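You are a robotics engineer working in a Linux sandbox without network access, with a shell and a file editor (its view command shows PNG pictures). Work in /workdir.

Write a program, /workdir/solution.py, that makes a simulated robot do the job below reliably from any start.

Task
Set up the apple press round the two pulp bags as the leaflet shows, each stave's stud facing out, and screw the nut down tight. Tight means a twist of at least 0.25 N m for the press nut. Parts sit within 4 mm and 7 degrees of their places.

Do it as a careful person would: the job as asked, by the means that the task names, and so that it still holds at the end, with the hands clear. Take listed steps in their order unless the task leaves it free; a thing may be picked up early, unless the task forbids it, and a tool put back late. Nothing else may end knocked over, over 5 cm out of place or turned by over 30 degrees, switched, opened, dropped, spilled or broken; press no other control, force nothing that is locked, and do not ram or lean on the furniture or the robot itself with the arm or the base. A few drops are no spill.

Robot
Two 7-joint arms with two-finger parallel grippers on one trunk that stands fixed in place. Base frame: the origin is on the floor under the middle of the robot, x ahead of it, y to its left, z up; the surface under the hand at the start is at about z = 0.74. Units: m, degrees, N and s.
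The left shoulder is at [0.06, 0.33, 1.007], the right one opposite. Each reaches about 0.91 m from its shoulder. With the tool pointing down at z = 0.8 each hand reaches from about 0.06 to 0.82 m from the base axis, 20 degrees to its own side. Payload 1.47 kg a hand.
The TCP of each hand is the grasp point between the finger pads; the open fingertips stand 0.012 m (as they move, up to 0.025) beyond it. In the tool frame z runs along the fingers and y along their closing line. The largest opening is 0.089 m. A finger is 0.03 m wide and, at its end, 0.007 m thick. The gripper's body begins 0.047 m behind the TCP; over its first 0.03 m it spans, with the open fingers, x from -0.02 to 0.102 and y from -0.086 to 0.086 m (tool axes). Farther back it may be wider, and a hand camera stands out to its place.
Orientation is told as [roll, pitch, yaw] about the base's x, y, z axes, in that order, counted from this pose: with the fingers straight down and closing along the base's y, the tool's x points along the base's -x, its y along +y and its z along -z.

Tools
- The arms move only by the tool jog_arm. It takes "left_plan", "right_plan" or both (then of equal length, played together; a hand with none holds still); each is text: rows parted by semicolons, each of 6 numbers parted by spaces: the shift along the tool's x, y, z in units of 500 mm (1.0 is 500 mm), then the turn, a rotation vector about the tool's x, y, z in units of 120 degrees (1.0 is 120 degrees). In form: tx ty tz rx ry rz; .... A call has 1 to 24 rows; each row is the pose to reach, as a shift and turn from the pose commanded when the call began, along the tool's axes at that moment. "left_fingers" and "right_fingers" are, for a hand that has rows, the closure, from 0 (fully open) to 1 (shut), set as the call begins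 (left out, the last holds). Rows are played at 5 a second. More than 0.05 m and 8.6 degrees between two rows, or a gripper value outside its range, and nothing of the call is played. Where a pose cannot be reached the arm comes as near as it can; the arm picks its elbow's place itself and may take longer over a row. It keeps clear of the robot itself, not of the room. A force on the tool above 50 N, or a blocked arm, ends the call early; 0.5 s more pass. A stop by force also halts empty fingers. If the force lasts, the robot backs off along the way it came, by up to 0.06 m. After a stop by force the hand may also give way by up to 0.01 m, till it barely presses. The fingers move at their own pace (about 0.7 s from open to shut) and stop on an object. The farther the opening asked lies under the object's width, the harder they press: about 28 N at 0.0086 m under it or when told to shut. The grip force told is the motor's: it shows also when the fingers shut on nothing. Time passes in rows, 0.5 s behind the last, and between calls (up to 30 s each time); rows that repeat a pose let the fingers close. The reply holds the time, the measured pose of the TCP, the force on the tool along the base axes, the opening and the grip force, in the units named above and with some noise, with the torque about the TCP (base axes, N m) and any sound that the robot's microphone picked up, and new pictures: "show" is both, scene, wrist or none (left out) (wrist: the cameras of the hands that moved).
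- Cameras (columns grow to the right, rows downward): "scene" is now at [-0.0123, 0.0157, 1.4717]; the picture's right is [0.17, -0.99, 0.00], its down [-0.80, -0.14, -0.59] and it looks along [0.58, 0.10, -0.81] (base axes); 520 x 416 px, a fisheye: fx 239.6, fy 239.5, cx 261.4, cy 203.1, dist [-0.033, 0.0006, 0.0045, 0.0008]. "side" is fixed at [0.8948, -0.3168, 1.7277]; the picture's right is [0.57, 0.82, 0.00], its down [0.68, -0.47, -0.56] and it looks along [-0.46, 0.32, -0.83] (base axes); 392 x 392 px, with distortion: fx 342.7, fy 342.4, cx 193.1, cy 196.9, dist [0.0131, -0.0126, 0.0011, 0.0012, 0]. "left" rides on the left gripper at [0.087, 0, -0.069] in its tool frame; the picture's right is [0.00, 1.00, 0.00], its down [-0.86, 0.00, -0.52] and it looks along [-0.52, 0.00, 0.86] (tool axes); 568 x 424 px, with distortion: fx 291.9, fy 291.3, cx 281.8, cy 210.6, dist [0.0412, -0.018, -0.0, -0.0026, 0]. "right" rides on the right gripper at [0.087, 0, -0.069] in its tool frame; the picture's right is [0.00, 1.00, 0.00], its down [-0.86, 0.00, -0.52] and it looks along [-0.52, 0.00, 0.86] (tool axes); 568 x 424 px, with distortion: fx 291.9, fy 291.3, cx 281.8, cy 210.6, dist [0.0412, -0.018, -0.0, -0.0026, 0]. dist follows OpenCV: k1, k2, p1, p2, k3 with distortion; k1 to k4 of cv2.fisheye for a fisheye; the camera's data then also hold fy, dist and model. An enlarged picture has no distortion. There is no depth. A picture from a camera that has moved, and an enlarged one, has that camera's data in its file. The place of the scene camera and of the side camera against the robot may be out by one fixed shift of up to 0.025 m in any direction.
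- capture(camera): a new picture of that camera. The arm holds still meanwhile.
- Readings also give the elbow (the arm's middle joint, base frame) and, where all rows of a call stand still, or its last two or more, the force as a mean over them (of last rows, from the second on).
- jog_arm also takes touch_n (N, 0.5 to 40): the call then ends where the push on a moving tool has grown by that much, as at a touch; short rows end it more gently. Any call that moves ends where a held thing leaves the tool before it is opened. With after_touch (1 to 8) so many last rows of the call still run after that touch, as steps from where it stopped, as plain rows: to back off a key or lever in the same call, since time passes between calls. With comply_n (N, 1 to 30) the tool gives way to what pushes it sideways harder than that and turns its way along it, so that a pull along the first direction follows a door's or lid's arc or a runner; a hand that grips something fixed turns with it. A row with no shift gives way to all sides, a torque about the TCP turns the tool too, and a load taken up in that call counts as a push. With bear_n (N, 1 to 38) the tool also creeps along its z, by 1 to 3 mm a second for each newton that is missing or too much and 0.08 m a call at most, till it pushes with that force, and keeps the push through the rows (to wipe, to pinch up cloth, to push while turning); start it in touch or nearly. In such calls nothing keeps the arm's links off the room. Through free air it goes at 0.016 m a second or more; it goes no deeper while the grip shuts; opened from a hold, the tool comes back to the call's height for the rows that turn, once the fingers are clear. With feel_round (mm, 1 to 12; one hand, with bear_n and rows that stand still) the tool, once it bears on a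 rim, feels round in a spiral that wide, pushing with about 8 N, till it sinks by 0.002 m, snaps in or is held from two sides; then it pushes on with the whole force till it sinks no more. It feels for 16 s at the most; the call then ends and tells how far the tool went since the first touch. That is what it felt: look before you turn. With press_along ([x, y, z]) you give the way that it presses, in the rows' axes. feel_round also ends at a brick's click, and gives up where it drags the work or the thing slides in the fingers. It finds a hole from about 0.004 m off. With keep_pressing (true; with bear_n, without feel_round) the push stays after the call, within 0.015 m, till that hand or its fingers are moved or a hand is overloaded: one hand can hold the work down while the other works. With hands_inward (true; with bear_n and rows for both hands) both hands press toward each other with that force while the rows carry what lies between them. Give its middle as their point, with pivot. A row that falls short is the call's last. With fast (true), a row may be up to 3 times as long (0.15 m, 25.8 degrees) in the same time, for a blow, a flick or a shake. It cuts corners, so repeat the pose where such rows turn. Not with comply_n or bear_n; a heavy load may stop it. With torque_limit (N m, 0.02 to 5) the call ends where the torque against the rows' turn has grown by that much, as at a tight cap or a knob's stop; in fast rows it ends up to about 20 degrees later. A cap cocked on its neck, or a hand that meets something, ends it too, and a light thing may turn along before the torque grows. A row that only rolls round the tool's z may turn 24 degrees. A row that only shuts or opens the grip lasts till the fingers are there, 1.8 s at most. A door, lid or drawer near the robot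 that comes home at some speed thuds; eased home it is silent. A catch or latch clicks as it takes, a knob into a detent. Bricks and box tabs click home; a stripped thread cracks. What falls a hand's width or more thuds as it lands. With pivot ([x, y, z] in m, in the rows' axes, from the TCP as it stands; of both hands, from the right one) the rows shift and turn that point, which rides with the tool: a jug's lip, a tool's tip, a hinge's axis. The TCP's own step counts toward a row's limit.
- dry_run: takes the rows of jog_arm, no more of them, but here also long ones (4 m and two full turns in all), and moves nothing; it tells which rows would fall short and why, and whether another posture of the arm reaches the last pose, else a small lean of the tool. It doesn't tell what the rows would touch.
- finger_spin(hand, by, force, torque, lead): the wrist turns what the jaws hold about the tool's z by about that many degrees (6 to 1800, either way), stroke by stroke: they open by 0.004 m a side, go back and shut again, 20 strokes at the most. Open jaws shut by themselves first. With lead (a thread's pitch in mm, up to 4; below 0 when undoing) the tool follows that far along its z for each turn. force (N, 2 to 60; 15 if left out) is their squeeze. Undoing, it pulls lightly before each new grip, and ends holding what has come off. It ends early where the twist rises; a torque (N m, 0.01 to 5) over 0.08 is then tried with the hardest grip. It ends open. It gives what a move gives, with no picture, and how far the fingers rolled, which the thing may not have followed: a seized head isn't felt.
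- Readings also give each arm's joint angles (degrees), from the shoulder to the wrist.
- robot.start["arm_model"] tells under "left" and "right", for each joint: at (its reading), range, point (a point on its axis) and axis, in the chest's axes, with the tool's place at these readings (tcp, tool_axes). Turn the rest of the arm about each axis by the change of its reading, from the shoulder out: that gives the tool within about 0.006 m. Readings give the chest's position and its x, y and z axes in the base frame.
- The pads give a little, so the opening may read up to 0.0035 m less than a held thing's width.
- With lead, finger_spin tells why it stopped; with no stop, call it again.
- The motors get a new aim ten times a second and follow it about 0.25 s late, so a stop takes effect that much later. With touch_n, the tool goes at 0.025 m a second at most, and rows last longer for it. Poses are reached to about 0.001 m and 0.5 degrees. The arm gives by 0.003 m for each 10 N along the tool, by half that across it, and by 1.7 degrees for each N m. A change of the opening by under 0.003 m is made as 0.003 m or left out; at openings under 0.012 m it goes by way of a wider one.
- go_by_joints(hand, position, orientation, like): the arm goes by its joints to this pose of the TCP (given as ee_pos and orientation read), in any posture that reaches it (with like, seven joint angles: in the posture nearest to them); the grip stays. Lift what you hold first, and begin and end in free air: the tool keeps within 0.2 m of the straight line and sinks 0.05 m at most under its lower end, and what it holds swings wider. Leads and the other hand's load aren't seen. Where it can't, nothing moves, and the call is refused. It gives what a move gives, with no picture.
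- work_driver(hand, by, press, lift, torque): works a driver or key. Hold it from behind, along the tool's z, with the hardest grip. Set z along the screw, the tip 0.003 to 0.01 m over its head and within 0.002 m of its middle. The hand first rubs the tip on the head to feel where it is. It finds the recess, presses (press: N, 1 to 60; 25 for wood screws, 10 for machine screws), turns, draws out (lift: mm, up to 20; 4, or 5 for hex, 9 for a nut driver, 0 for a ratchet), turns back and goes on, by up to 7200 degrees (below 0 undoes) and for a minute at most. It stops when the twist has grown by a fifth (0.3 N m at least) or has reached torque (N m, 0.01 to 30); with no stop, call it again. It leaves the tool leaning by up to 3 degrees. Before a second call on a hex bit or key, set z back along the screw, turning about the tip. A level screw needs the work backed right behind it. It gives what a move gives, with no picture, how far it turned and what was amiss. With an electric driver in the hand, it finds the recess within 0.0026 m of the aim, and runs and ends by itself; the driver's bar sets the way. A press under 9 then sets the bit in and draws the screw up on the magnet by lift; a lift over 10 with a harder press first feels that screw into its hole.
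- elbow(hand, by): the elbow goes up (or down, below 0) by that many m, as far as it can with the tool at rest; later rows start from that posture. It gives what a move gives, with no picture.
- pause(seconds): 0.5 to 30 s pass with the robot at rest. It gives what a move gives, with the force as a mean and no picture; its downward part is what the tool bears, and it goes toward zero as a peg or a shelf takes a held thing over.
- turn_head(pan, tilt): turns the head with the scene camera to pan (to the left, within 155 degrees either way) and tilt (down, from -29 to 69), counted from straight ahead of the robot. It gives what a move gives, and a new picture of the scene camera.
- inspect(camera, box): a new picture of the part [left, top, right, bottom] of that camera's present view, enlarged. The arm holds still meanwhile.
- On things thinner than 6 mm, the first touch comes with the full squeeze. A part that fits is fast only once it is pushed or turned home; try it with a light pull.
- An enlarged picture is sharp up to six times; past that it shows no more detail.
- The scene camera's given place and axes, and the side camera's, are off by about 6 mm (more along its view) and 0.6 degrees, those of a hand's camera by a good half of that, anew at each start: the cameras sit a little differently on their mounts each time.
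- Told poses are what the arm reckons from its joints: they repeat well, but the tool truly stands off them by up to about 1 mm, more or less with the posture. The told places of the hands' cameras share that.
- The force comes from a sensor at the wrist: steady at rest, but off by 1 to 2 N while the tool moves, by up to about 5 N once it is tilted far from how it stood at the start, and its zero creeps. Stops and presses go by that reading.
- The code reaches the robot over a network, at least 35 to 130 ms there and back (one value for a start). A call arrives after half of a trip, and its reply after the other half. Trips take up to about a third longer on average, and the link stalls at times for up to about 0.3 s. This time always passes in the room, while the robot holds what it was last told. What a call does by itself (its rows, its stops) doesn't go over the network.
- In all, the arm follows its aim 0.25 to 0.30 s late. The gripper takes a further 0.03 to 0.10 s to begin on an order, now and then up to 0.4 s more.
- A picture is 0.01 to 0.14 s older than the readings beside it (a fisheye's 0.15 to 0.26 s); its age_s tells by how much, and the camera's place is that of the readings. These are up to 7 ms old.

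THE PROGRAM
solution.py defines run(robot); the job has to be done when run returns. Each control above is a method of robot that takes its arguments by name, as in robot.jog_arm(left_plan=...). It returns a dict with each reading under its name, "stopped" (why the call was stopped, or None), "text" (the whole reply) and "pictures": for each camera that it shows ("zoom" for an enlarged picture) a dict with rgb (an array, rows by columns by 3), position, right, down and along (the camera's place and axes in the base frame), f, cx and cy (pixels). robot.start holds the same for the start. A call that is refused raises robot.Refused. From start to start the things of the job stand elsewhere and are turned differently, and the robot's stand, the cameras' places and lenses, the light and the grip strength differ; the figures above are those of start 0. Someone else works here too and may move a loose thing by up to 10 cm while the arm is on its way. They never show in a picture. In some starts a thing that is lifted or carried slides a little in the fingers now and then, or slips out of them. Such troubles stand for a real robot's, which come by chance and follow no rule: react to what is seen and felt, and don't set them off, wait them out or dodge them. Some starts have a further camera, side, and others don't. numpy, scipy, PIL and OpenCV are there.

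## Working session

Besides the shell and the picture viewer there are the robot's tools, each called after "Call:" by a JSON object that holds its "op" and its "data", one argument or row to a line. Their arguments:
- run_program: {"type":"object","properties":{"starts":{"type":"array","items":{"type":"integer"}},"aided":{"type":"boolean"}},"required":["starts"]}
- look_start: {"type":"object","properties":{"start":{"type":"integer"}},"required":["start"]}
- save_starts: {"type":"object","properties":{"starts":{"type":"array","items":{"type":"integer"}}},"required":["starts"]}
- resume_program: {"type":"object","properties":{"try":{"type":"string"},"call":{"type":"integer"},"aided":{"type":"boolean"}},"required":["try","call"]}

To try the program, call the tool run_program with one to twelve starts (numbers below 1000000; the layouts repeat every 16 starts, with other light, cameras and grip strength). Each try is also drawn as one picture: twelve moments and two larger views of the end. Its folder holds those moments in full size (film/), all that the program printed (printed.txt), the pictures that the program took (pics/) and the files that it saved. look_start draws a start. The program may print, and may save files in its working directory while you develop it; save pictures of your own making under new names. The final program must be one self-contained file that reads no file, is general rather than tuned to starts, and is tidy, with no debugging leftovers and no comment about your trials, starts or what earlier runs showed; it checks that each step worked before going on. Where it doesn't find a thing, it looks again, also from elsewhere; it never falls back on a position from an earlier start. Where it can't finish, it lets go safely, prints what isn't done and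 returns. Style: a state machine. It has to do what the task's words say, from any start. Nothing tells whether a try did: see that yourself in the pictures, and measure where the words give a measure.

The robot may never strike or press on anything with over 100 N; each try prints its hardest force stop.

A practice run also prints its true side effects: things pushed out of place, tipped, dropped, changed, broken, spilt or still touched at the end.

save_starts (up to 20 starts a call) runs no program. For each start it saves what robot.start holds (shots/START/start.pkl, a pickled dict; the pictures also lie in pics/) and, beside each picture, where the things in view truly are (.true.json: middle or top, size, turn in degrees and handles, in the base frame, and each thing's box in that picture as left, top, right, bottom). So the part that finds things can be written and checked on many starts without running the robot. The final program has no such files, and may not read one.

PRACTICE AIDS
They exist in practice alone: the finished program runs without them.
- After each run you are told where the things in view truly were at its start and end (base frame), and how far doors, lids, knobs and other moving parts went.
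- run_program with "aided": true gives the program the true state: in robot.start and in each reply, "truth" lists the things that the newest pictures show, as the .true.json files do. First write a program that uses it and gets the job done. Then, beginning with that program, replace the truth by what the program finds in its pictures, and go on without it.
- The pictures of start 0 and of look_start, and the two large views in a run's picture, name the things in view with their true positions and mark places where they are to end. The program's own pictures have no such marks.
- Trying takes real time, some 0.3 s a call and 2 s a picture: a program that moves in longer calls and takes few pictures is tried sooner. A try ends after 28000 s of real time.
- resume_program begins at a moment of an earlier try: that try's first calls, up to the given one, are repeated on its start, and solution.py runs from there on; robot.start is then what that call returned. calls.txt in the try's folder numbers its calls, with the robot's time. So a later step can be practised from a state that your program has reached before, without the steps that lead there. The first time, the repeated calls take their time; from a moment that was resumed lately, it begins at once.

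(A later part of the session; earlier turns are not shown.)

```bash
cd /workdir; cat src/g_arms.py
```

```text
# ---------------------------------------------------------------- the arms

DOWN = pose(np.diag([-1.0, 1.0, -1.0]))
DETOURS = sorted(itertools.product((0, -0.1, -0.2, 0.1), (0, -0.12, 0.12), (0.0, 0.06, 0.14, 0.24)), key=np.linalg.norm)
SIDEWAYS = level(circle(1, 8), 0)
SLIDES = [shift(*by) @ turn(Y, angle) for angle in (0, 6, -6, 13, -13, 21, -21, 30, -30)
          for by in np.array([(0, 0, 0), (0, 0, 7), (7, 0, 0), (-7, 0, 0)]) * MM]
FREE, CRUISE = 25 * MM, TABLE + 0.09
EASY_REACH, FULL_REACH = 0.63, 0.645
GIVE = np.array([0, 0, 0.3 * MM, np.radians(1.7), np.radians(1.7), 0])


class NoWay(Setback):
    """An arm can't go where it is wanted, though it has touched nothing."""


class Chain:
    """An arm's kinematics, worked out for many postures at once (radians)."""

    STIFFNESS = np.array([0.1, 0.1, 1, 0, 0.3, 0, 0.05])

    def __init__(self, start, side):
        model = start['arm_model'][side]
        chest = pose(np.transpose(start['chest axes']), start['chest position'])
        self.tool = chest @ pose(np.transpose(model['tool_axes']), model['tcp'])
        self.at, (self.low, self.high) = np.radians(model['at']), np.radians(model['range']).T
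        self.points = np.vstack([place(chest, model['point']), self.tool[:3, 3]])
        self.axes = unit(np.array(model['axis']) @ chest[:3, :3].T)
        self.crosses = np.array([np.cross(np.eye(3), axis) for axis in self.axes])

    def forward(self, q):
        """The tool's poses, and a point on each joint's axis with that axis."""
        angle = (q - self.at)[..., None, None]
        turns = np.eye(3) + np.sin(angle) * self.crosses + (1 - np.cos(angle)) * (self.crosses @ self.crosses)
        tools = np.tile(shift(self.points[0]), (len(q), 1, 1))
        points, axes = np.empty((2, len(q), 7, 3))
        R, p = tools[:, :3, :3], tools[:, :3, 3]
        for j in range(7):
            points[:, j], axes[:, j] = p, R @ self.axes[j]
            R = R @ turns[:, j]
            p = p + R @ (self.points[j + 1] - self.points[j])
        tools[:, :3, :3], tools[:, :3, 3] = R @ self.tool[:3, :3], p
        return tools, points, axes

    def crowding(self, q):
        """How far each joint is inside the margin at its range's ends, with its sign."""
        return np.maximum(0, q - self.high + 0.45) - np.maximum(0, self.low + 0.45 - q)

    def strain(self, q):
        return (self.STIFFNESS * q ** 2 + 20 * self.crowding(q) ** 2).sum(-1)

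    def solve(self, goals, q, steps=30, reach=EASY_REACH):
        """Easy postures near q that reach the goals, and whether they do with the wrist within that reach."""
        for step in range(steps):
            tools, points, axes = self.forward(q)
            spin = Rotation.from_matrix(goals[:, :3, :3] @ tools[:, :3, :3].transpose(0, 2, 1)).as_rotvec()
            miss = np.hstack([goals[:, :3, 3] - tools[:, :3, 3], 0.3 * spin])
            rates = np.concatenate([np.cross(axes, tools[:, None, :3, 3] - points), 0.3 * axes], 2)
            late = step >= steps - 6
            ease = (0 if late else -0.3) * (self.STIFFNESS * q + 5 * self.crowding(q))
            square = rates.transpose(0, 2, 1) @ rates + (1e-5 if late else 1e-3) * np.eye(6)
            wanted = miss - np.einsum('nj,njk->nk', ease, rates)
            change = ease + (rates @ np.linalg.solve(square, wanted[..., None]))[..., 0]
            q = q + change / np.maximum(1, abs(change).max(1, keepdims=True) / 0.4)
            q = np.clip(q, self.low + 0.05, self.high - 0.05)
        span = np.linalg.norm(points[:, 5] - points[:, 1], axis=1)
        return q, (np.linalg.norm(miss, axis=1) < MM) & (span < reach)

    def postures(self, goals, near):
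        """For each goal the best posture and its cost, which is infinite where it is out of reach."""
        goals = np.array(goals).reshape(-1, 4, 4)
        wrist = goals[:, :3, 3] - 0.2 * goals[:, :3, 2] - self.points[0]
        seeds = np.tile([[0, 0, 0, 1.7, 0, 1.4, roll] for roll in (-2.0, 0, 2.0)] + [near], (len(goals), 1, 1))
        seeds[:, :3, 0] = self.axes[0, 2] * np.arctan2(wrist[:, 1:2], wrist[:, :1])
        q, reached = self.solve(np.repeat(goals, 4, 0), seeds.reshape(-1, 7))
        cost = np.where(reached, self.strain(q) + 0.15 * abs(q - near).max(1), np.inf).reshape(-1, 4)
        return q.reshape(-1, 4, 7)[np.arange(len(goals)), cost.argmin(1)], cost.min(1)

    def bones(self, q):
        """Points along the middle of the arm from the shoulder to the wrist."""
        points = self.forward(q)[1][:, [1, 3, 4, 6]]
        share = np.linspace(0, 1, 6)[:, None, None, None]
        return np.concatenate(points[:, :-1] * (1 - share) + points[:, 1:] * share, axis=1)


def line(start, goal, step=0.04, angle=7.5):
    """Poses in even steps on the straight way to the goal."""
    x = untwist(inverse(start) @ goal)
    count = int(max(np.linalg.norm(x[:3]) / step, np.degrees(np.linalg.norm(x[3:])) / angle)) + 1
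    return [start @ twist(x * k / count) for k in range(1, count + 1)]


def paced(poses, step=0.045, angle=8.0):
    """Rows along a path that start and end gently."""
    lengths = [max(d / step, a / angle) for d, a in map(apart, poses, poses[1:])]
    marks = np.concatenate([[0], np.cumsum(lengths)])
    rows, done, pace = [], 0.0, 0.0
    while done < marks[-1] - 1e-9:
        pace = min(1.0, pace + 0.4, max(0.08, 0.6 * (marks[-1] - done)))
        done = min(done + pace, marks[-1])
        k = min(np.searchsorted(marks, done) - 1, len(lengths) - 1)
        rows.append(poses[k] @ twist(untwist(inverse(poses[k]) @ poses[k + 1]) * (done - marks[k]) / lengths[k]))
    return rows + [poses[-1]]


def finely(poses, step=0.006):
    return [poses[0], *joined(*[line(a, b, step, 3) for a, b in zip(poses, poses[1:])])]


class Mover:
    """A gripper at some opening with what it carries, and the things that both have to keep off."""

    def __init__(self, opening, things, load=()):
        self.things, self.moving = things, [(gripper(whole_mm(opening)), np.eye(4)), *load]

    def room(self, tool, within, floor=TABLE):
        """The least room all round at a pose of the tool, up to `within`."""
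        for solids, hold in self.moving:
            T = tool @ hold
            within = gap(solids, T, self.things, min(within, place(T, solids.corners)[:, 2].min() - floor))
        return within

    def is_free(self, tool):
        """Whether a pose is in free air, where the arm may move fast and by its joints."""
        return self.room(tool, FREE, CRUISE) >= FREE

    def is_clear(self, path, margin, growth=0.2, floor=TABLE):
        """Whether a path keeps the margin, or gains on the room at its ends where that is less."""
        ends = [(T[:3, 3], self.room(T, margin, floor)) for T in (path[0], path[-1])]
        for k in sorted(range(len(path)), key=lambda k: (k % 4 != 1, k)):
            need = min(margin, *(room - MM + growth * np.linalg.norm(path[k][:3, 3] - at) for at, room in ends))
            if self.room(path[k], margin, floor) < need:
                return False
        return True

    def ways_out(self, T):
        """Ways from a pose into free air, the plainest first: straight up, or first some other way."""
        if self.is_free(T):
            yield [T]
        aslant = [unit(Z + aside * way) for aside in (0.35, 1, 8) for way in SIDEWAYS]
        for growth, ways in ((0.15, [Z, -T[:3, 2]]), (0, [Z, -T[:3, 2]]), (0.15, aslant), (0, aslant)):
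            for way in ways:
                if not self.is_clear([*finely([T, shift(way * 0.024) @ T], 0.004), T], 0.003, growth):
                    continue
                for distance in (0,) if way is Z else (0.03, 0.05, 0.08):
                    bend = shift(way * distance) @ T
                    out = next(filter(self.is_free, (raised(bend, h) for h in np.arange(0, 0.23, 0.015))), None)
                    if out is not None and self.is_clear(finely([T, bend, out]), 0.003, growth):
                        yield [T, out] if way is Z else [T, bend, out]
                        break


class Arm:
    """One arm with its gripper and camera. It plans its ways round what the bench knows of."""

    def __init__(self, robot, side, bench):
        self.robot, self.side, self.bench = robot, side, bench
        self.sign = 1 if side == 'left' else -1
        self.other = self.held = self.hold = self.width = None
        self.read(robot.start)
        self.chain, self.camera = Chain(robot.start, side), Camera(robot.start['pictures'][side], self.tool)
        self.home = self.camera.aimed((0.36, self.sign * 0.52, 1.17), (0.40, self.sign * 0.48, TABLE), 180)

    def read(self, reply):
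        def reading(name):
            return np.array(reply[f'{self.side}_{name}'], float)
        axes = Rotation.from_euler('xyz', reading('orientation'), degrees=True).as_matrix()
        self.tool = pose(axes, reading('ee_pos')) @ DOWN
        self.joints = np.radians(reading('joint angles'))
        self.opening, self.force, self.moment = float(reading('opening')), reading('contact_force'), reading('moment')
        if self.held:
            self.held.pose = self.tool @ self.hold

    def take(self, part, width):
        self.held, self.hold, self.width = part, inverse(self.tool) @ part.pose, width

    def grips(self, width):
        return width - 4.5 * MM < self.opening < width + 3.5 * MM

    def call(self, control, **arguments):
        try:
            reply = getattr(self.robot, control)(**arguments)
        except self.robot.Refused as refusal:
            raise NoWay(f'{control} was refused: {refusal}') from refusal
        self.read(reply)
        self.other.read(reply)
        for arm in (self, self.other):
            if arm.held and arm.opening < 4 * MM:
                lost, arm.held = arm.held, None
                self.bench.parts.remove(lost)
                raise Setback(f'the {lost.kind.name} left the {arm.side} hand')
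        return reply

    def play(self, rows, opening=None, **options):
        """Plays poses as rows; tells why they were stopped, if they were."""
        if opening is not None:
            options[f'{self.side}_fingers'] = float(np.clip(1 - opening / FULL_OPENING, 0, 1))
        base = self.tool
        for first in range(0, len(rows), 24):
            steps = [untwist(inverse(base) @ row) / np.repeat([0.5, np.radians(120)], 3)
                     for row in rows[first:first + 24]]
            options[f'{self.side}_plan'] = ';'.join(' '.join(f'{v:.6f}' for v in step) for step in steps)
            stopped = self.call('jog_arm', **options)['stopped']
            if stopped:
                return stopped
            base = rows[first + len(steps) - 1]
        return None

    def move(self, *goals, speed=0.2, **options):
        """Moves on straight lines through the goals, in free air."""
        if stopped := self.play(paced([self.tool, *goals], speed / 5), **options):
            raise Setback(f'the {self.side} arm was stopped ({stopped})')
        if apart(self.tool, goals[-1])[0] > 6 * MM:
            raise NoWay(f'the {self.side} arm fell short')

    def feel(self, goal, force, step=5 * MM, **options):
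        """Moves slowly towards the goal; tells whether it touched something on the way."""
        return bool(self.play(line(self.tool, goal, step, 2), touch_n=force, **options))

    def fingers(self, opening):
        self.play([self.tool], opening)

    def picture(self, target=None, radius=None):
        """A picture of everything in sight, or an enlarged one of a ball round the target."""
        if target is None:
            taken = self.robot.capture(camera=self.side)['pictures'][self.side]
        else:
            window = self.camera.window(self.tool, target, radius)
            taken = self.robot.inspect(camera=self.side, box=window)['pictures']['zoom']
        return View(taken, self.camera, self.tool, self.opening)

    @property
    def body(self):
        return gripper(whole_mm(self.opening)), self.tool

    def mover(self, opening=None):
        things = self.bench.bodies(self.held) + [self.other.body]
        load = [(self.held.shape, self.hold)] if self.held else []
        return Mover(self.opening if opening is None else opening, things, load)

    def links_are_free(self, postures, other_posture=None):
        """Whether the links keep off the things on the bench and, if its posture is given, the other arm."""
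        bones = self.chain.bones(postures).reshape(-1, 3)
        if other_posture is not None:
            others = self.other.chain.bones(other_posture[None])[0]
            tools = self.chain.forward(postures)[0]
            hands = np.vstack([tools[:, :3, 3] - 0.08 * tools[:, :3, 2], bones])
            if np.linalg.norm(hands[:, None] - others, axis=2).min() < 0.15:
                return False
        return bones[:, 2].min() > TABLE + 0.09 and all(
            solids.nearest(place(inverse(T), bones), 0.08) >= 0.08
            for solids, T in self.bench.bodies(self.held, self.other.held))

    def trace(self, poses, posture, reach=FULL_REACH):
        """The posture in which the arm ends if it follows the poses from the given one; None if it can't."""
        for T in poses:
            (posture,), (reached,) = self.chain.solve(T[None], posture[None], 6, reach)
            if not reached:
                return None
        return posture

    def way_out(self, mover, T, posture, reach=EASY_REACH):
        """The first of a mover's ways out that the arm can follow, with its last posture."""
        for way in itertools.islice(mover.ways_out(T), 24):
            if (last := self.trace(way[1:], posture, reach)) is not None:
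                return way, last
        return None

    def can_swing(self, mover, first, last):
        postures = np.linspace(first, last, int(abs(last - first).max() / 0.05) + 2)
        path = self.chain.forward(postures)[0]
        ends = path[[0, -1], :3, 3]
        off_line = np.linalg.norm(path[:, :3, 3] - np.linspace(*ends, len(path)), axis=1).max()
        return (path[:, 2, 3].min() > ends[:, 2].min() - 0.045 and off_line < 0.19
                and self.links_are_free(postures, self.other.joints) and mover.is_clear(path, FREE - 2 * MM, 0, CRUISE))

    def route(self, goal, posture):
        """Legs to the goal: a pose each, with a posture where the arm is to go by its joints."""
        mover = self.mover()
        if mover.room(goal, MM) < MM or not self.links_are_free(posture[None], self.other.joints):
            return None
        if abs(posture - self.joints).max() < 0.3 and apart(self.tool, goal)[0] < 0.1:
            if mover.is_clear(finely([self.tool, goal]), 0.012):
                return [(goal, None)]
        leave, arrive = (self.way_out(mover, *end, FULL_REACH) for end in ((self.tool, self.joints), (goal, posture)))
        if not leave or not arrive:
            return None
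        vias = self.vias(mover, leave[1], arrive[1])
        if vias is None:
            return None
        way_out, way_in = ([(T, None) for T in way] for way in (leave[0][1:], arrive[0][-2::-1]))
        return [*way_out, *vias, (arrive[0][-1], arrive[1]), *way_in]

    def vias(self, mover, first, last):
        """Up to two poses, with their postures, by way of which the arm can swing between two postures."""
        if self.can_swing(mover, first, last):
            return []
        halfway = np.linspace(first, last, 9)[[4, 2, 6, 0, 8]]
        vias = np.array([shift(by) @ T for by in DETOURS for T in self.chain.forward(halfway)[0]])
        postures, reached = self.chain.solve(vias, np.tile(halfway, (len(DETOURS), 1)), 10)
        starts, ends = [], []
        for via in zip(vias[reached], postures[reached]):
            if mover.room(via[0], 0.04, CRUISE) >= 0.04:
                from_first, to_last = self.can_swing(mover, first, via[1]), self.can_swing(mover, via[1], last)
                if from_first and to_last:
                    return [via]
                starts += [via] if from_first else []
                ends += [via] if to_last else []
        for one, two in itertools.product(starts[::len(starts) // 6 + 1], ends[::len(ends) // 6 + 1]):
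            if self.can_swing(mover, one[1], two[1]):
                return [one, two]
        return None

    def swing(self, goal, posture):
        angles = Rotation.from_matrix((goal @ DOWN)[:3, :3]).as_euler('xyz', degrees=True)
        stopped = self.call('go_by_joints', hand=self.side, position=goal[:3, 3].tolist(),
                            orientation=angles.tolist(), like=np.degrees(posture).tolist())['stopped']
        if stopped:
            raise Setback(f'the {self.side} arm was stopped ({stopped})')

    def is_at(self, goal):
        distance, angle = apart(self.tool, goal)
        return distance < 2 * MM and angle < 1

    def follow(self, legs):
        for goal, posture in legs:
            if posture is not None:
                self.swing(goal, posture)
            elif not self.is_at(goal):
                self.move(goal, speed=0.12)

    def travel(self, goals, costs=0.0, postures=None):
        """Goes to the easiest of the goals that it can get to, and returns its index."""
        if postures is None:
            postures, strains = self.chain.postures(goals, self.joints)
            costs = costs + strains
        costs = costs + np.zeros(len(goals))
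        for k in np.argsort(costs)[:min(10, np.isfinite(costs).sum())]:
            with contextlib.suppress(NoWay):
                if postures[k] is not None and (legs := self.route(goals[k], postures[k])):
                    self.follow(legs)
                    return k
        raise NoWay(f'the {self.side} arm has no clear way')

    def leave(self):
        """Gets out into free air; by feel, upwards and towards the shoulder, where the known things leave no way."""
        with contextlib.suppress(NoWay):
            if found := self.way_out(self.mover(), self.tool, self.joints, FULL_REACH):
                self.follow([(T, None) for T in found[0]])
                return
        inwards = unit(self.chain.points[1] - self.tool[:3, 3])
        if self.feel(raised(self.tool, 0.05), 12) or self.feel(shift(0.05 * (inwards + Z)) @ self.tool, 12):
            raise Setback(f'the {self.side} hand is caught')

    def ease_in(self, way, opening):
        """Follows a way, by feel where the room gets scarce; tells how far short of its end it stopped."""
        mover, path = self.mover(opening), finely([self.tool, *way], 0.005)
        near = next((k for k, T in enumerate(path) if mover.room(T, 0.012) < 0.012), len(path) - 1)
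        if near > 6:
            self.move(*path[1:near], opening=opening)
        elif abs(self.opening - opening) > 3 * MM:
            self.fingers(opening)
        self.play(path[near * (near > 6):], touch_n=6)
        return apart(self.tool, way[-1])[0]

    def wrench(self, by=np.eye(4)):
        """Makes a small move, given in the tool's frame, and reads the force and the moment at rest."""
        self.play([self.tool @ by] * 4)
        return np.concatenate([self.force, self.moment])

    def settle(self, weight, depth):
        """Lowers the load in small steps, letting it turn as it bears, till its weight is off the hand."""
        unloaded = self.wrench() + weight * np.concatenate([Z, np.cross(self.held.middle - self.tool[:3, 3], Z)])
        step, lowest, touched = np.array([0, 0, -MM, 0, 0, 0]), self.tool[2, 3] - depth, False
        for _ in range(30):
            load = self.wrench(twist((step.reshape(2, 3) @ self.tool[:3, :3]).ravel())) - unloaded
            note('    settle', self.held.pose[2, 3] / MM - 740, self.tool[2, 3] / MM - 740, mm(self.held.pose)[3:5], load)
            touched = touched or load[2] > -0.8 * weight
            if abs(load[2]) < 0.2 * weight and np.linalg.norm(load[3:5]) < 0.02 * weight:
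                return True
            if self.tool[2, 3] < lowest:
                break
            if touched:
                step = GIVE * load
        return False

    def grip(self, part, width):
        """Shuts the fingers on a part, which leaves the other hand if that has it."""
        opening = self.opening
        self.fingers(0)
        if not self.grips(width):
            self.fingers(opening)
            raise Setback(f'the {self.side} hand missed the {part.kind.name}')
        self.other.held = None
        self.take(part, width)

    def release(self, opening):
        self.held = None
        self.fingers(opening)

    def measure_load(self, view):
        """Finds in a view how the held part sits in the fingers, in which it may have slid or turned."""
        part, closing = self.held, abs(self.hold[1, :3])
        allowed = spread(*4 - 3.2 * closing, *1.5 + 7 * closing)
        blockers = self.bench.bodies(part) + [self.body] * (view.camera is not self.camera)

        def best(slides):
            return max((Fit(part.shape, self.tool @ slide @ self.hold, [view], allowed, blockers=blockers)
                        for slide in slides), key=lambda fit: fit.quality)
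        fit = best([np.eye(4)])
        if fit.quality < part.kind.sure + 0.1 and (slid := best(SLIDES)).quality > fit.quality + 0.12:
            fit = slid
        if fit.quality < part.kind.sure - 0.1:
            raise Setback(f'the {part.kind.name} cannot be made out in the {self.side} hand')
        part.pose = fit.pose
        self.take(part, self.width)

    @property
    def is_home(self):
        return apart(self.tool, self.home)[0] < 0.11

    def go_home(self):
        if not self.is_home:
            self.travel([self.home, raised(self.home, 0.08), shift(0.1, 0, 0) @ self.home], np.arange(3))

    def ready_to_look(self):
        self.other.go_home()
        if self.opening < FULL_OPENING - 3 * MM:
            self.leave()
            if self.mover(FULL_OPENING).room(self.tool, 5 * MM) < 5 * MM:
                self.go_home()
            self.fingers(FULL_OPENING)

    def aim(self, eye, target, yaw):
        """Brings the camera to a point, turned by about yaw; tells whether it could get there."""
        asides = np.array([0, 30, -30, 60, -60, 120, -120, 180])
        try:
            self.travel([self.camera.aimed(eye, target, yaw + aside) for aside in asides], abs(asides) / 20)
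        except NoWay:
            return False
        return True

    def look(self, target, sights, distance, costs=0.0):
        """Turns the camera to a target along any of the lines of sight, which point away from it."""
        eyes = [target + distance * unit(sight) for sight in sights]
        goals = [self.camera.aimed(eye, target, yaw) for eye in eyes for yaw in range(0, 360, 30)]
        mover = self.mover()
        blocked = [0 if mover.is_free(goal) else np.inf for goal in goals]
        return self.travel(goals, np.repeat(costs + np.zeros(len(sights)), 12) + blocked) // 12
```

```bash
cd /workdir; cat src/h_plans.py src/z_run.py; cat exp/hoop.py; cat dev/ed.py dev/build.py dev/snap.py
```

```text
# ---------------------------------------------------------------- planning

# Each plan names the arm and the part, and the pose and posture in which the tool is to act.
Pick = collections.namedtuple('Pick', 'arm part tool posture way opening grasp')
Drag = collections.namedtuple('Drag', 'arm part tool posture way opening by')
Placing = collections.namedtuple('Placing', 'arm part tool posture opening seat place')
HandOver = collections.namedtuple('HandOver', 'arm part tool posture grasp taker_posture')

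PASSING_SLACK, STAND_OFF = 7 * MM, 0.06
STROKE = [turn(Z, a) for a in range(0, 181, 20)]


def cheapest(options, work_out, enough=4):
    """The best cost and plan from options that each begin with what they cost at the least.

    `work_out` takes the rest of an option and gives what it adds to that cost with the plan, or None.
    """
    best = np.inf, None
    for cost, *option in sorted(options, key=lambda option: option[0]):
        if cost >= best[0] or not enough:
            break
        if found := work_out(*option):
            best, enough = min(best, (cost + found[0], found[1]), key=lambda pair: pair[0]), enough - 1
    return best


@contextlib.contextmanager
def supposing(part, T):
    """Takes a part to be elsewhere for a while."""
    before, part.pose = part.pose, T
    try:
        yield
    finally:
        part.pose = before


def points_down(tool, within):
    return -tool[2, 2] > np.cos(np.radians(within))


def finger_room(part, grasp, things):
    """The tool's pose and the opening with the most room for a grasp, and the cost of what they lack."""
    def room(short, slack):
        tool = backed(part.pose @ grasp.pose, short)
        if place(tool, fingers(whole_mm(grasp.width)).corners)[:, 2].min() < TABLE + 0.8 * MM:
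            return 0
        return min(Mover(grasp.width + 2 * by, things).room(tool, 4 * MM, 0) for by in (slack, 0))

    def work_out(short, slack):
        if (found := room(short, slack)) >= MM:
            return 0.25 * (4 - found / MM), (backed(part.pose @ grasp.pose, short), grasp.width + 2 * slack)
        return None
    slacks = part.kind.slack
    if room(grasp.short, slacks[-1]) < MM:
        return np.inf, None
    return cheapest([((0.08 * short + 0.2 * (slacks[0] - slack)) / MM, short, slack)
                     for short in np.unique(np.linspace(0, grasp.short, 4)) for slack in slacks], work_out)


def can_pass(tool, width, grasp):
    """Whether a hand can come to a grasp while the other holds the part at `tool`, and that one can then leave."""
    hands = [(raised(tool, 2), width + 2 * PASSING_SLACK), (raised(grasp.pose, 2), grasp.width + 2 * PASSING_SLACK)]
    return all(Mover(opening, [(gripper(whole_mm(other_opening)), U)]).room(backed(T, by), 0.007) >= 0.007
               for by in np.linspace(0, STAND_OFF, 4) for (T, opening), (U, other_opening) in (hands, hands[::-1]))


class Planner:
    """Finds ways to take, pass and put down parts. Each method gives a cost and a plan, or infinity and None."""

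    def __init__(self, bench, arms):
        self.bench, self.arms, self.failed = bench, arms, []

    def reaches(self, arm, tools):
        """For each pose of the tool a posture and its cost, which is higher where much the same has failed."""
        postures, costs = arm.chain.postures(tools, arm.joints)
        for T in self.failed:
            differences = abs(np.reshape(tools, (-1, 4, 4)) - T)
            costs += 1.5 * ((differences[:, :3, 3].max(1) < 0.012) & (differences[:, :3, :3].max((1, 2)) < 0.2))
        return zip(postures, costs)

    def approach(self, arm, part, grasp, posture):
        """Works out a pick by one grasp: the way in for the open hand, and a way out with the part."""
        things = self.bench.bodies(part)
        cost, found = finger_room(part, grasp, things)
        if not found or not arm.links_are_free(posture[None]):
            return None
        tool, opening = found
        way_in = arm.way_out(Mover(opening, things + [part.body]), tool, posture)
        load = [] if part.seat is not None else [(part.shape, inverse(tool) @ part.pose)]
        way_out = way_in and arm.way_out(Mover(grasp.width, things, load), tool, posture)
        if not way_out:
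            return None
        cost += 0.2 * (len(way_in[0]) > 2) + 0.8 * (len(way_out[0]) > 2)
        return cost, Pick(arm, part, tool, way_in[1], way_in[0][::-1], opening, grasp)

    def pick(self, parts, seats):
        """Taking one of the parts for one of the seats, or with no seats to lay it aside."""
        @functools.cache
        def seating_cost(arm, grasp):
            only = parts[0] if len(parts) == 1 else None
            return self.seating(arm, parts[0].kind, inverse(grasp.pose), grasp.width, seats, only)[0]

        def onward_cost(arm, part, grasp):
            if grasp in part.kind.setting and seating_cost(arm, grasp) < np.inf:
                return seating_cost(arm, grasp)
            if part.kind is STAVES:
                for taking in STAVE_TOPS:
                    if can_pass(grasp.pose, grasp.width, taking) and seating_cost(arm.other, taking) < np.inf:
                        return 1.2
                if any(can_pass(grasp.pose, grasp.width, taking) for taking in STAVE_BOTTOMS):
                    return 3
            return 8

        def work_out(arm, part, grasp, posture):
            found = self.approach(arm, part, grasp, posture)
            return found and (found[0] + (onward_cost(arm, part, grasp) if seats else 0), found[1])
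        ways = [(part, grasp) for part in parts for grasp in part.kind.grasps if points_down(part.pose @ grasp.pose, 60)]
        tools, options = [part.pose @ grasp.pose for part, grasp in ways], []
        for arm in self.arms if ways else ():
            for (part, grasp), tool, (posture, cost) in zip(ways, tools, self.reaches(arm, tools)):
                cost += grasp.cost + 1 + tool[2, 2] - 8 * (part.middle[2] - TABLE) - 0.3 * arm.other.is_home
                options.append((cost, arm, part, grasp, posture))
        return cheapest(options, work_out, 8)

    def seating(self, arm, kind, hold, width, seats, part):
        """Putting a part that an arm holds so into one of the seats."""
        things = self.bench.bodies(part)

        def work_out(seat, T, tool, posture):
            slacks = [(min(Mover(width + 2 * by, things).room(tool, 3 * MM) for by in (slack, 0)), slack)
                      for slack in (5 * MM, 4 * MM, 3 * MM)]
            room, slack = max(slacks, key=lambda pair: pair[0] + 0.4 * pair[1])
            path = [tool @ turned for turned in (STROKE if kind is NUTS else STROKE[:1])]
            if room < MM or not arm.links_are_free(posture[None]) or arm.trace(path, posture) is None:
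                return None
            over = tool @ hold @ shift(kind.entry) @ inverse(hold)
            way_in = arm.way_out(Mover(width, things, [(kind.shape, hold)]), over, posture)
            if not way_in or not arm.way_out(Mover(width + 2 * slack, things + [(kind.shape, tool @ hold)]), tool, posture):
                return None
            return 0.3 * (3 - room / MM), Placing(arm, part, tool, posture, width + 2 * slack, seat, T)
        strays = [stray.body for stray in self.bench.strays() if stray is not part]
        places = [(seat, T, raised(self.bench.press.pose @ T @ inverse(hold), kind.drop))
                  for seat in seats for T in kind.seats[seat] if gap(kind.shape, self.bench.press.pose @ T, strays, MM) > 0]
        places = [(seat, T, tool) for seat, T, tool in places if points_down(tool, 45)]
        found = self.reaches(arm, [tool for _, _, tool in places]) if places else ()
        return cheapest([(cost + 0.25 * seats.index(seat), seat, T, tool, posture)
                         for (seat, T, tool), (posture, cost) in zip(places, found)], work_out, 3)

    def meeting_spots(self, arm):
        """Poses in the air beside the press for a part that has its top turned towards an arm."""
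        middle = self.bench.press.pose[:3, 3]
        return [shift(middle + [-0.1, y, 0.21]) @ turn(Z, arm.sign * towards) @ turn(Y, lean) @ roll
                for y in (0.19, -0.19) for towards in (60, 90, 120) for lean in (0, 25, 50, 75) for roll in turns(30)]

    def hand_over(self, giver, seats):
        """Passing a stave so that the other hand has it by its top end or, failing that, by its bottom end."""
        part, taker, held_at = giver.held, giver.other, inverse(giver.hold)
        things = self.bench.bodies(part)
        tops = [(grasp.cost + self.seating(taker, STAVES, inverse(grasp.pose), grasp.width, seats, part)[0], grasp)
                for grasp in STAVE_TOPS if can_pass(held_at, giver.width, grasp)]
        takings = sorted([pair for pair in tops if pair[0] < np.inf], key=lambda pair: pair[0])[:6]
        end = np.eye(4) if takings else turn(X, 180)
        takings = takings or [(grasp.cost, grasp) for grasp in STAVE_BOTTOMS if can_pass(held_at, giver.width, grasp)][:8]
        if not takings:
            return np.inf, None
        spots = [T @ end for T in self.meeting_spots(taker)] + [part.pose]
        gives = [(cost - 0.6 * giver.is_at(T @ held_at), T, posture)
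                 for T, (posture, cost) in zip(spots, self.reaches(giver, [T @ held_at for T in spots]))]
        pairs = list(itertools.product(sorted(gives, key=lambda give: give[0])[:90], takings))
        takes = self.reaches(taker, [T @ grasp.pose for (_, T, _), (_, grasp) in pairs])

        def work_out(T, posture, grasp, taker_posture):
            for arm, tool, joints in ((giver, T @ held_at, posture), (taker, T @ grasp.pose, taker_posture)):
                if not all(Mover(0.05, things, [(STAVE, inverse(tool) @ T)]).is_free(backed(tool, by))
                           for by in (0, STAND_OFF)) or arm.trace([backed(tool, STAND_OFF)], joints) is None:
                    return None
            if giver.links_are_free(posture[None], taker_posture) and taker.links_are_free(taker_posture[None], posture):
                return 0, HandOver(giver, part, T @ held_at, posture, grasp, taker_posture)
            return None
        return cheapest([(give + taking + take, T, posture, grasp, taker_posture)
                         for ((give, T, posture), (taking, grasp)), (taker_posture, take) in zip(pairs, takes)], work_out)

    def free_spots(self, part):
        """The roomiest spots on the bench among the things, each some way from the others."""
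        spots = np.mgrid[-0.3:0.3:0.02, -0.6:0.6:0.02].reshape(2, -1).T + self.bench.press.pose[:2, 3]
        spots = spots[self.bench.spans(spots)]
        rooms = np.min([solids.distance(place(inverse(T), level(spots, TABLE + height)))
                        for solids, T in self.bench.bodies(part) for height in (0.005, 0.04)], 0)
        chosen = []
        for spot in spots[np.argsort(-rooms)]:
            if len(chosen) < 16 and all(np.linalg.norm(spot - other) > 0.05 for other in chosen):
                chosen.append(spot)
        return chosen

    def clearing(self, arm, seats):
        """Putting what an arm holds on a free spot from where it can go on to one of the seats."""
        part = arm.held
        things = self.bench.bodies(part)

        def work_out(T, tool, posture):
            opening = arm.width + 2 * part.kind.slack[0]
            room = Mover(opening, things, [(part.shape, arm.hold)]).room(tool, 0.03, 0)
            if room < 0.006 or Mover(opening, ()).room(tool, 0, TABLE - 0.006) < 0 or not arm.links_are_free(posture[None]):
                return None
            with supposing(part, T):
                onward = min(self.pick([part], seats)[0], 12) if seats else 0
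            return 60 * (0.03 - room) + onward, Placing(arm, part, tool, posture, opening, None, T)
        places = [on_table(*spot, yaw) @ Rest(part.shape, 1, 1, stance).pose for spot in self.free_spots(part)
                  for stance in part.kind.stances for yaw in range(0, 360, 30)]
        places = [T for T in places if points_down(T @ inverse(arm.hold), 55)]
        tools = [T @ inverse(arm.hold) for T in places]
        found = self.reaches(arm, tools) if tools else ()
        return cheapest([(cost + 1 + tool[2, 2], T, tool, posture)
                         for T, tool, (posture, cost) in zip(places, tools, found)], work_out, 8)

    def drag(self, parts, seats):
        """Drawing one of the parts, with shut fingers on its top, to where it can be taken."""
        def work_out(arm, part, tool, posture):
            things = self.bench.bodies(part)
            way_in = Mover(0, things).room(tool, 4 * MM, 0) >= 4 * MM and arm.way_out(Mover(0, things), tool, posture)
            if not way_in or not arm.links_are_free(posture[None]):
                return None
            mover = Mover(0, things, [(part.shape, inverse(tool) @ part.pose)])

            def leads_on(by):
                if mover.is_clear([*finely([tool, shift(by) @ tool]), tool], 3 * MM, 0, 0):
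                    with supposing(part, shift(by) @ part.pose):
                        cost = self.pick([part], seats)[0]
                    return cost < np.inf and (cost, Drag(arm, part, tool, way_in[1], way_in[0][::-1], 0, by))
                return None
            ways = [way * length for way in level(circle(1, 16, heading(tool)), 0) for length in (0.02, 0.035, 0.05)]
            best = cheapest([(10 * np.linalg.norm(by) - 40 * mover.room(shift(by) @ tool, 0.025, 0), by)
                             for by in ways if self.bench.spans((part.middle + by)[:2]) or by[:2] @ (
                                 self.bench.press.pose[:2, 3] - part.middle[:2]) > 0], leads_on, 2)
            return best[1] and best
        tops = [(part, grasp, next(T for T in (raised(part.pose @ grasp.pose, h) for h in np.arange(0, 0.2, 0.002))
                                   if Mover(0, [part.body]).room(T, MM, 0) >= MM))
                for part in parts for grasp in part.kind.grasps
                if points_down(part.pose @ grasp.pose, 12) and np.ptp(place(part.pose, part.shape.corners)[:, 2]) < 0.045]
        return cheapest([(cost + grasp.cost, arm, part, tool, posture) for arm in (self.arms if tops else ())
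                         for (part, grasp, tool), (posture, cost) in zip(tops, self.reaches(arm, [T for *_, T in tops]))],
                        work_out, 2)


def run(robot):
    Job(robot).run()


TRIALS = [(0, 0), (0, 0), (1, 0), (0, 1), (0, -1), (-1.5, 0), (0, 1.8), (0, -1.8), 'push']
_rp, _verify, _settle = Bench.refit_press, Job.verify, Arm.settle


def _truth(arm):
    t = arm.robot.replies[arm.robot.n][2].get('truth') or []
    note('   TRUTH', [(np.round(np.array(x['centre']) * 1000).astype(int).tolist(), x['yaw'], x['tilt']) for x in t if 'hoop' in x['name']],
         'stave tilts', [x['tilt'] for x in t if x['name'] == 'stave'])


def _off(self, view):
    _rp(self, view)
    if TRIALS[0] != 'push':
        self.move_press(shift(*np.array(TRIALS[0]) * MM, 0) @ self.press.pose)
    note('   TRIAL', TRIALS[0])


def _settle2(self, weight, depth):
    done = _settle(self, weight, depth)
    _truth(self)
    if TRIALS[0] == 'push':
        for k in range(14):
            w = self.wrench(shift(0, 0, 0.6 * MM))
            note('    push', self.tool[2, 3] / MM - 740, w)
            _truth(self)
    return done


def _verify2(self):
    arm, part = self.plan[:2]
    arm.call('pause', seconds=2)
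    state = _verify(self)
    _truth(arm)
    TRIALS.pop(0)
    part.seat = None
    return state if TRIALS else State.DONE


Bench.refit_press, Job.verify, Arm.settle = _off, _verify2, _settle2
_look = Job.look


def _look2(self):
    for part in self.bench.parts:
        part.pose = twist(untwist(part.pose))
    return _look(self)


Job.look = _look2
STOP_AFTER = lambda job, name: job.setbacks > 2 or name == 'survey'
def sub(f,a,b,n=1):
    s=open(f).read(); assert s.count(a)==n,(f,a,s.count(a)); open(f,'w').write(s.replace(a,b))
def between(f,a,b,new):
    s=open(f).read(); i=s.index(a); j=s.index(b,i); open(f,'w').write(s[:i]+new+s[j:])
GEO,MOD,VIEW,SEARCH,K,B,A,P,J=['/workdir/src/'+n+'.py' for n in 'a_geometry b_models c_views d_search e_kinds f_bench g_arms h_plans i_job'.split()]
D,M='/workdir/dev/dev_run.py','/workdir/dev/mock.py'
"""build.py [final] [exp.py] [resume=RUN:CALL[:state]]: joins src parts into solution.py"""
import sys,glob,pickle,base64
parts=sorted(glob.glob('/workdir/src/[a-y]_*.py'))
parts+=['/workdir/src/z_run.py'] if 'final' in sys.argv else ['/workdir/dev/dev_run.py']+[a for a in sys.argv[1:] if a.endswith('.py')]
s=''.join(open(f).read() for f in parts)
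for a in sys.argv[1:]:
    if a.startswith('resume='):
        run,n,*name=a[7:].split(':')
        snaps=pickle.load(open(glob.glob(f'/workdir/runs/{run}*/trace.pkl')[0],'rb'))['snaps']
        snap=[x for x in snaps if x[0]==int(n)]
        snap=([x for x in snap if name and x[1]==name[0]] or snap)[0]
        snap=(snap[0],name[0] if name else snap[1],snap[2]); print('resume at',snap[:2])
        s=s.replace('RESUME = None','RESUME = %r'%base64.b85encode(pickle.dumps(snap)))
compile(s,'solution.py','exec')
open('/workdir/solution.py','w').write(s); print(len(s.splitlines()),'lines')
"""helpers to look into a snapshot: job=snap('tmp/mock/16',66,'seat')"""
import sys,os; sys.path.insert(0,'/workdir/dev')
exec(compile(open('/workdir/dev/lib.py').read(),'/workdir/dev/lib.py','exec'))
exec(compile(open('/workdir/dev/dev_run.py').read(),'/workdir/dev/dev_run.py','exec'))
def note(*a): print(*[round(float(x),3) if isinstance(x,(float,np.floating)) else x for x in a])
def folder(d): return d if os.path.isdir(d) else glob.glob(f'/workdir/runs/{d}*')[0]
def trace(d): return pickle.load(open(folder(d)+'/trace.pkl','rb'))
def snap(d,n,name=None):
    sn=[x for x in trace(d)['snaps'] if x[0]==n and name in (None,x[1])][0]
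    return thaw(sn[2],None)
from tools import pic_files
@functools.cache
def _tr(d): return trace(d)
def readings(d,n):
    R=_tr(d)['replies']
    while 'left_opening' not in R[n][2]: n-=1
    return R[n][2]
def view(d,n,job):
    kw=_tr(d)['replies'][n][1]; r=readings(d,n); arm=job.arms[kw['camera']=='right']
    return View(load(pic_files(folder(d))[n]),arm.camera,tool_of(r,arm.side),r[arm.side+'_opening'])
def over(v,items,k=2,r=1.,blockers=()):
    im=cv2.resize(v.rgb,None,fx=k,fy=k,interpolation=cv2.INTER_CUBIC)
    for i,(sh,T) in enumerate(items): draw(im,v,sh,T,[(0,255,255),(0,255,0),(255,0,255)][i%3],k,blockers,r)
    return im
```

```bash
cd /workdir; cat dev/dev_run.py; cat dev/lg.sh dev/calls.py; W=170 dev/lg.sh 020 | tail -50; ls runs
```

```text
# ---- development harness (not part of the final program)
import base64, io, pickle, time, traceback, zlib
np.set_printoptions(precision=2, suppress=True, linewidth=220)
RESUME = None
STOP_AFTER = None
LOG = []


class Tap:
    def __init__(self, robot, n=0):
        self.robot, self.n, self.t, self.replies = robot, n, robot.start['t'], {}
        self.start, self.Refused = robot.start, robot.Refused

    def __getattr__(self, name):
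        def call(**kw):
            try:
                r = getattr(self.robot, name)(**kw)
            except self.Refused as e:
                note('   REFUSED', name, e); self.replies.setdefault(('refused', self.n), []).append((name, str(e))); raise
            self.n += 1; self.t = r.get('t', self.t)
            self.replies[self.n] = (name, kw, {k: v for k, v in r.items() if k != 'pictures'}, list(r.get('pictures') or {}))
            if r.get('stopped'): note('   stop', self.n, r['stopped'][:150])
            if 'sound' in r.get('text', '') or 'heard' in r.get('text', ''): note('   SOUND', self.n, [l for l in r['text'].splitlines() if 'sound' in l or 'heard' in l])
            return r
        return call


def note(*a):
    line = ' '.join(str(round(float(x), 3)) if isinstance(x, (float, np.floating)) else str(x) for x in a)
    LOG.append(line)
    with open('log.txt', 'a') as f: f.write(line + '\n')


def mm(T):
    x = untwist(T); return np.r_[x[:3] * 1000, np.degrees(x[3:])].round(1)


def _statics():
    out = {}
    for k in KINDS:
        out[id(k)] = ('kind', k.name); out[id(k.shape)] = ('shape', k.name)
        for i, g in enumerate(k.grasps): out[id(g)] = ('grasp', k.name, i)
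    return out


def freeze(job):
    st = _statics()
    class P(pickle.Pickler):
        def persistent_id(self, o):
            if o is job.arms[0].robot: return ('robot',)
            if isinstance(o, type) and globals().get(o.__name__) is o: return ('class', o.__name__)
            return st.get(id(o))
    f = io.BytesIO(); P(f).dump(job); return zlib.compress(f.getvalue())


def thaw(data, robot):
    kinds = {k.name: k for k in KINDS}
    class U(pickle.Unpickler):
        def persistent_load(self, p):
            if p[0] == 'robot': return robot
            if p[0] == 'class': return globals()[p[1]]
            k = kinds[p[1]]
            return k if p[0] == 'kind' else k.shape if p[0] == 'shape' else k.grasps[min(p[2], len(k.grasps) - 1)]
    return U(io.BytesIO(zlib.decompress(data))).load()


def tell_plan(p):
    if p is None: return ''
    s = f'{type(p).__name__} {p.arm.side[0]} {p.part.kind.name} at {(p.part.middle*1000).round().astype(int)} tip {(place(inverse(p.part.pose), p.tool[:3,3])*1000).round().astype(int) if type(p).__name__ in ("Pick","Drag") else (p.tool[:3,3]*1000).round().astype(int)} z {p.tool[:3,2]}'
    for k in ('opening', 'seat', 'by'):
        if hasattr(p, k): s += f' {k} {np.round(getattr(p, k), 3) if getattr(p, k) is not None else None}'
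    if hasattr(p, 'way'): s += f' way {len(p.way)}'
    return s


SNAPS, FITS = [], []


def _wrap_state(name):
    inner = getattr(Job, name)
    def state(self):
        tap = self.arms[0].robot
        SNAPS.append((tap.n, name, freeze(self)))
        note(f'[{tap.n} t={tap.t:.0f} cpu={time.process_time():.0f}]', name.upper(), tell_plan(self.plan) if name in ('look', 'hand_over', 'seat') else '')
        if STOP_AFTER and STOP_AFTER(self, name): return State.DONE
        try:
            return inner(self)
        except Setback as e:
            note('   SETBACK', e); raise
    setattr(Job, name, state)


for _s in State:
    if _s is not State.DONE: _wrap_state(_s.name.lower())


def _wrap(owner, name, tell):
    inner = owner[name] if isinstance(owner, dict) else getattr(owner, name)
    def f(*a, **k):
        first = len(FITS); before = tell(*a) if tell else None
        try:
            r = inner(*a, **k)
        except Setback:
            r = 'setback'; raise
        finally:
            best = max(FITS[first:], key=lambda f: f.merit, default=None)
            if before: before(locals().get('r'), best)
            del FITS[first:]
        return r
    owner.__setitem__(name, f) if isinstance(owner, dict) else setattr(owner, name, f)


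_fit_init = Fit.__init__
def _fit(self, *a, **k):
    _fit_init(self, *a, **k); FITS.append(self)
Fit.__init__ = _fit


def _moved(label, part):
    T = part.pose
    return lambda r, f: note('  ', label, part.kind.name, r if r is not None else '', *(('q', f.quality, 'c', f.cover, 'n', f.count, mm(inverse(T) @ f.pose)) if f else ()))


def _parts(b):
    def tell(r, f):
        note('   found', ' '.join(f'{k.name[:5]}:{len(b.of(k))}' for k in KINDS), 'MISSING ' + ','.join(k.name for k in KINDS if b.missing(k)) if any(map(b.missing, KINDS)) else '')
    return tell


_wrap(Bench, 'refit', lambda b, p, v: _moved('refit', p) if len(v) == 1 else (lambda r, f, m=_moved('refit', p): r or m(r, f)))
_wrap(Bench, 'refit_press', lambda b, *a: _moved('press', b.press))
_wrap(Bench, 'is_seated', lambda b, p, *a: _moved('seated', p))
_wrap(Bench, 'survey', lambda b, *a: _parts(b))
_wrap(Arm, 'measure_load', lambda a, v: _moved('load', a.held))
_wrap(Arm, 'grip', lambda a, p, w: lambda r, f: note('   grip', a.opening * 1000, a.force, a.other.force))
_wrap(Arm, 'feel', lambda a, g, *k: lambda r, f: note('   feel', r, mm(inverse(g) @ a.tool), a.force, a.moment))
_wrap(Arm, 'ease_in', lambda a, w, o: lambda r, f: note('   ease', mm(inverse(w[-1]) @ a.tool), a.force))
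_wrap(globals(), 'calibrate', lambda p, v: lambda r, f: note('   calibrate', r[1], r[0][:3, 3] * 1000, heading(r[0]), *[mm(inverse(c.told) @ c.mount) for c in dict.fromkeys(w.camera for w in v)]))
_wrap(globals(), 'find_stud', lambda s, v, b: (lambda r, f, T=s.pose: note('   stud', s.stud_seen, 'flip', round(apart(T, s.pose)[1]), np.array([stud_mark(s.pose @ t, v, b) for t in STAVE_TWINS]))) if len(v) == 1 else None)


def run(robot):
    if RESUME:
        n, name, data = pickle.loads(base64.b85decode(RESUME))
        tap = Tap(robot, n); job = thaw(data, tap); state = State[name.upper()]
    else:
        tap = Tap(robot); job = Job(tap); state = State.FIND_PRESS
    try:
        job.run(state)
    except Exception:
        note(traceback.format_exc()); print(traceback.format_exc()[-1200:])
    finally:
        note('END', tap.n, tap.t, time.process_time())
        SNAPS.append((tap.n, 'finish', freeze(job)))
        pickle.dump(dict(snaps=SNAPS, replies=tap.replies), open('trace.pkl', 'wb'))
    return job
#!/bin/bash
# lg.sh RUN [from to]: compact log
d=$(ls -d /workdir/runs/$1* 2>/dev/null | head -1); [ -d "$1" ] && d=$1
awk -v a=${2:-0} -v b=${3:-99999} '/^\[[0-9]+ /{n=substr($1,2)+0} n>=a&&n<=b' $d/log.txt | grep -v "force on the tool changed by as much\|stop [0-9]* touch\|\] CARRY\|\] CHOOSE\|\] PICK\|\] VERIFY\|\] RECOVER" | sed 's/np.float64//g; s/  */ /g; s/\[ /[/g; s/ c 0.0 n/ n/; s/ cpu=/,/; s/ opening / o/' | cut -c1-${W:-170}
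"""calls.py RUN a b: readings of calls"""
import sys,glob,pickle,numpy as np
np.set_printoptions(precision=2,suppress=True,linewidth=200)
R=pickle.load(open(glob.glob(f'/workdir/runs/{sys.argv[1]}*')[0]+'/trace.pkl','rb'))['replies']; t=0
for n in range(int(sys.argv[2]),int(sys.argv[3])+1):
    if n not in R: continue
    name,kw,r,p=R[n]; side=kw.get('hand') or kw.get('camera') or ('left' if 'left_plan' in kw else 'right')
    if name in('inspect','capture'): print(n,name,side); continue
    rows=len(kw.get(side+'_plan','').split(';'))
    print(n,name[:5],side[0],'t',r['t'],'rows',rows,{k:(round(v,2) if isinstance(v,float) else v) for k,v in kw.items() if k[-4:]!='plan' and k not in('hand','position','orientation','like')} or '',(np.array(r[side+'_ee_pos'])*1000).round(1),np.array(r[side+'_orientation']),'F',np.array(r[side+'_contact_force']),'M',np.array(r[side+'_moment']),'w',r[side+'_opening'],(r['stopped'] or '')[:int(sys.argv[4]) if len(sys.argv)>4 else 60])
    if 'text' in sys.argv: print(r['text'])
[386 t=727,1] LOOK Pick l hoop at [397 -186 748] tip [0 91 26] z [-0. 0. -1.] o0.027 way 2
 refit hoop True q 0.713 c 0.427 n 170 [-0.3 0.1 -0.4 0. 0. -0.2]
 ease [0.1 -0.6 -0.2 0.1 -0. -0.1] [0.3 0.1 0.5]
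 grip 17.9 [0.6 0.8 1.2] [-0.2 0.7 0.1]
[393 t=738,2] SEAT Placing l hoop at [397 -186 867] tip [485 141 888] z [0. 0. -1.] o0.028 seat 0
 load hoop q 0.674 n 140 [0.2 -0.6 -0.2 0.7 -0.3 -0.2]
 press press base q 0.718 n 106 [-0.2 -0.1 0.1 -0. -0. -0. ]
 TRIAL (0, 0)
 feel False [-0.4 0.1 0.6 -0.3 0.2 0.4] [-0.1 0.2 -2.1] [0.21 0. 0. ]
 settle 125.234 150.5 [-0.1 0.2] [0.2 0. -2.6 0.24 0.03 0.01]
 settle 124.234 149.5 [-0.1 0.2] [0. 0.1 -2.7 0.22 -0. 0.01]
 settle 123.234 148.5 [-0.1 0.2] [0. 0.2 -2.5 0.22 0.01 0.01]
 settle 122.894 148.0 [-0.2 0.1] [0.2 0.1 -1.7 0.2 -0.03 0.01]
 settle 122.41 148.0 [0.1 -0.1] [-0.2 0.7 0.1 0.14 -0.1 0.03]
 settle 121.928 148.0 [0.4 -0.2] [-0.3 0.7 0.2 0.14 -0.07 0.02]
 settle 121.868 148.1 [0.5 -0.2] [-0.2 0.5 0.3 -0.01 -0. 0.01]
 TRUTH [([484, 50, 870], 90.0, 0)] stave tilts [0, 0, 0, 0, 0, 0, 0, 0, 0, 0]
 seated hoop True q 0.739 n 102 [-0.7 0. 0.7 -0.2 0.3 0.1]
 TRUTH [([484, 50, 870], 90.0, 0)] stave tilts [0, 0, 0, 0, 0, 0, 0, 0, 0, 0]
[411 t=767,3] LOOK Pick l hoop at [485 50 869] tip [0 91 26] z [0. 0. -1.] o0.027 way 2
 refit hoop False q 0.721 c 0.237 n 101 [-0.8 0.1 0.4 -0. 0. -0.1]
 SETBACK the hoop is not where it was
[413 t=769,3] SURVEY 
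END 413 769.3 3.393
002_start0
003_start0
004_start0
005_start0
006_start16
006_start17
006_start18
006_start19
007_start20
007_start21
007_start22
007_start23
007_start24
007_start25
007_start26
007_start27
007_start28
007_start29
007_start30
007_start31
008_start0
009_start0
010_start0
011_start0
012_start0
012_start3
013_start3
014_start0
014_start5
015_start0
016_start0
017_start0
018_start0
019_start0
020_start0
```

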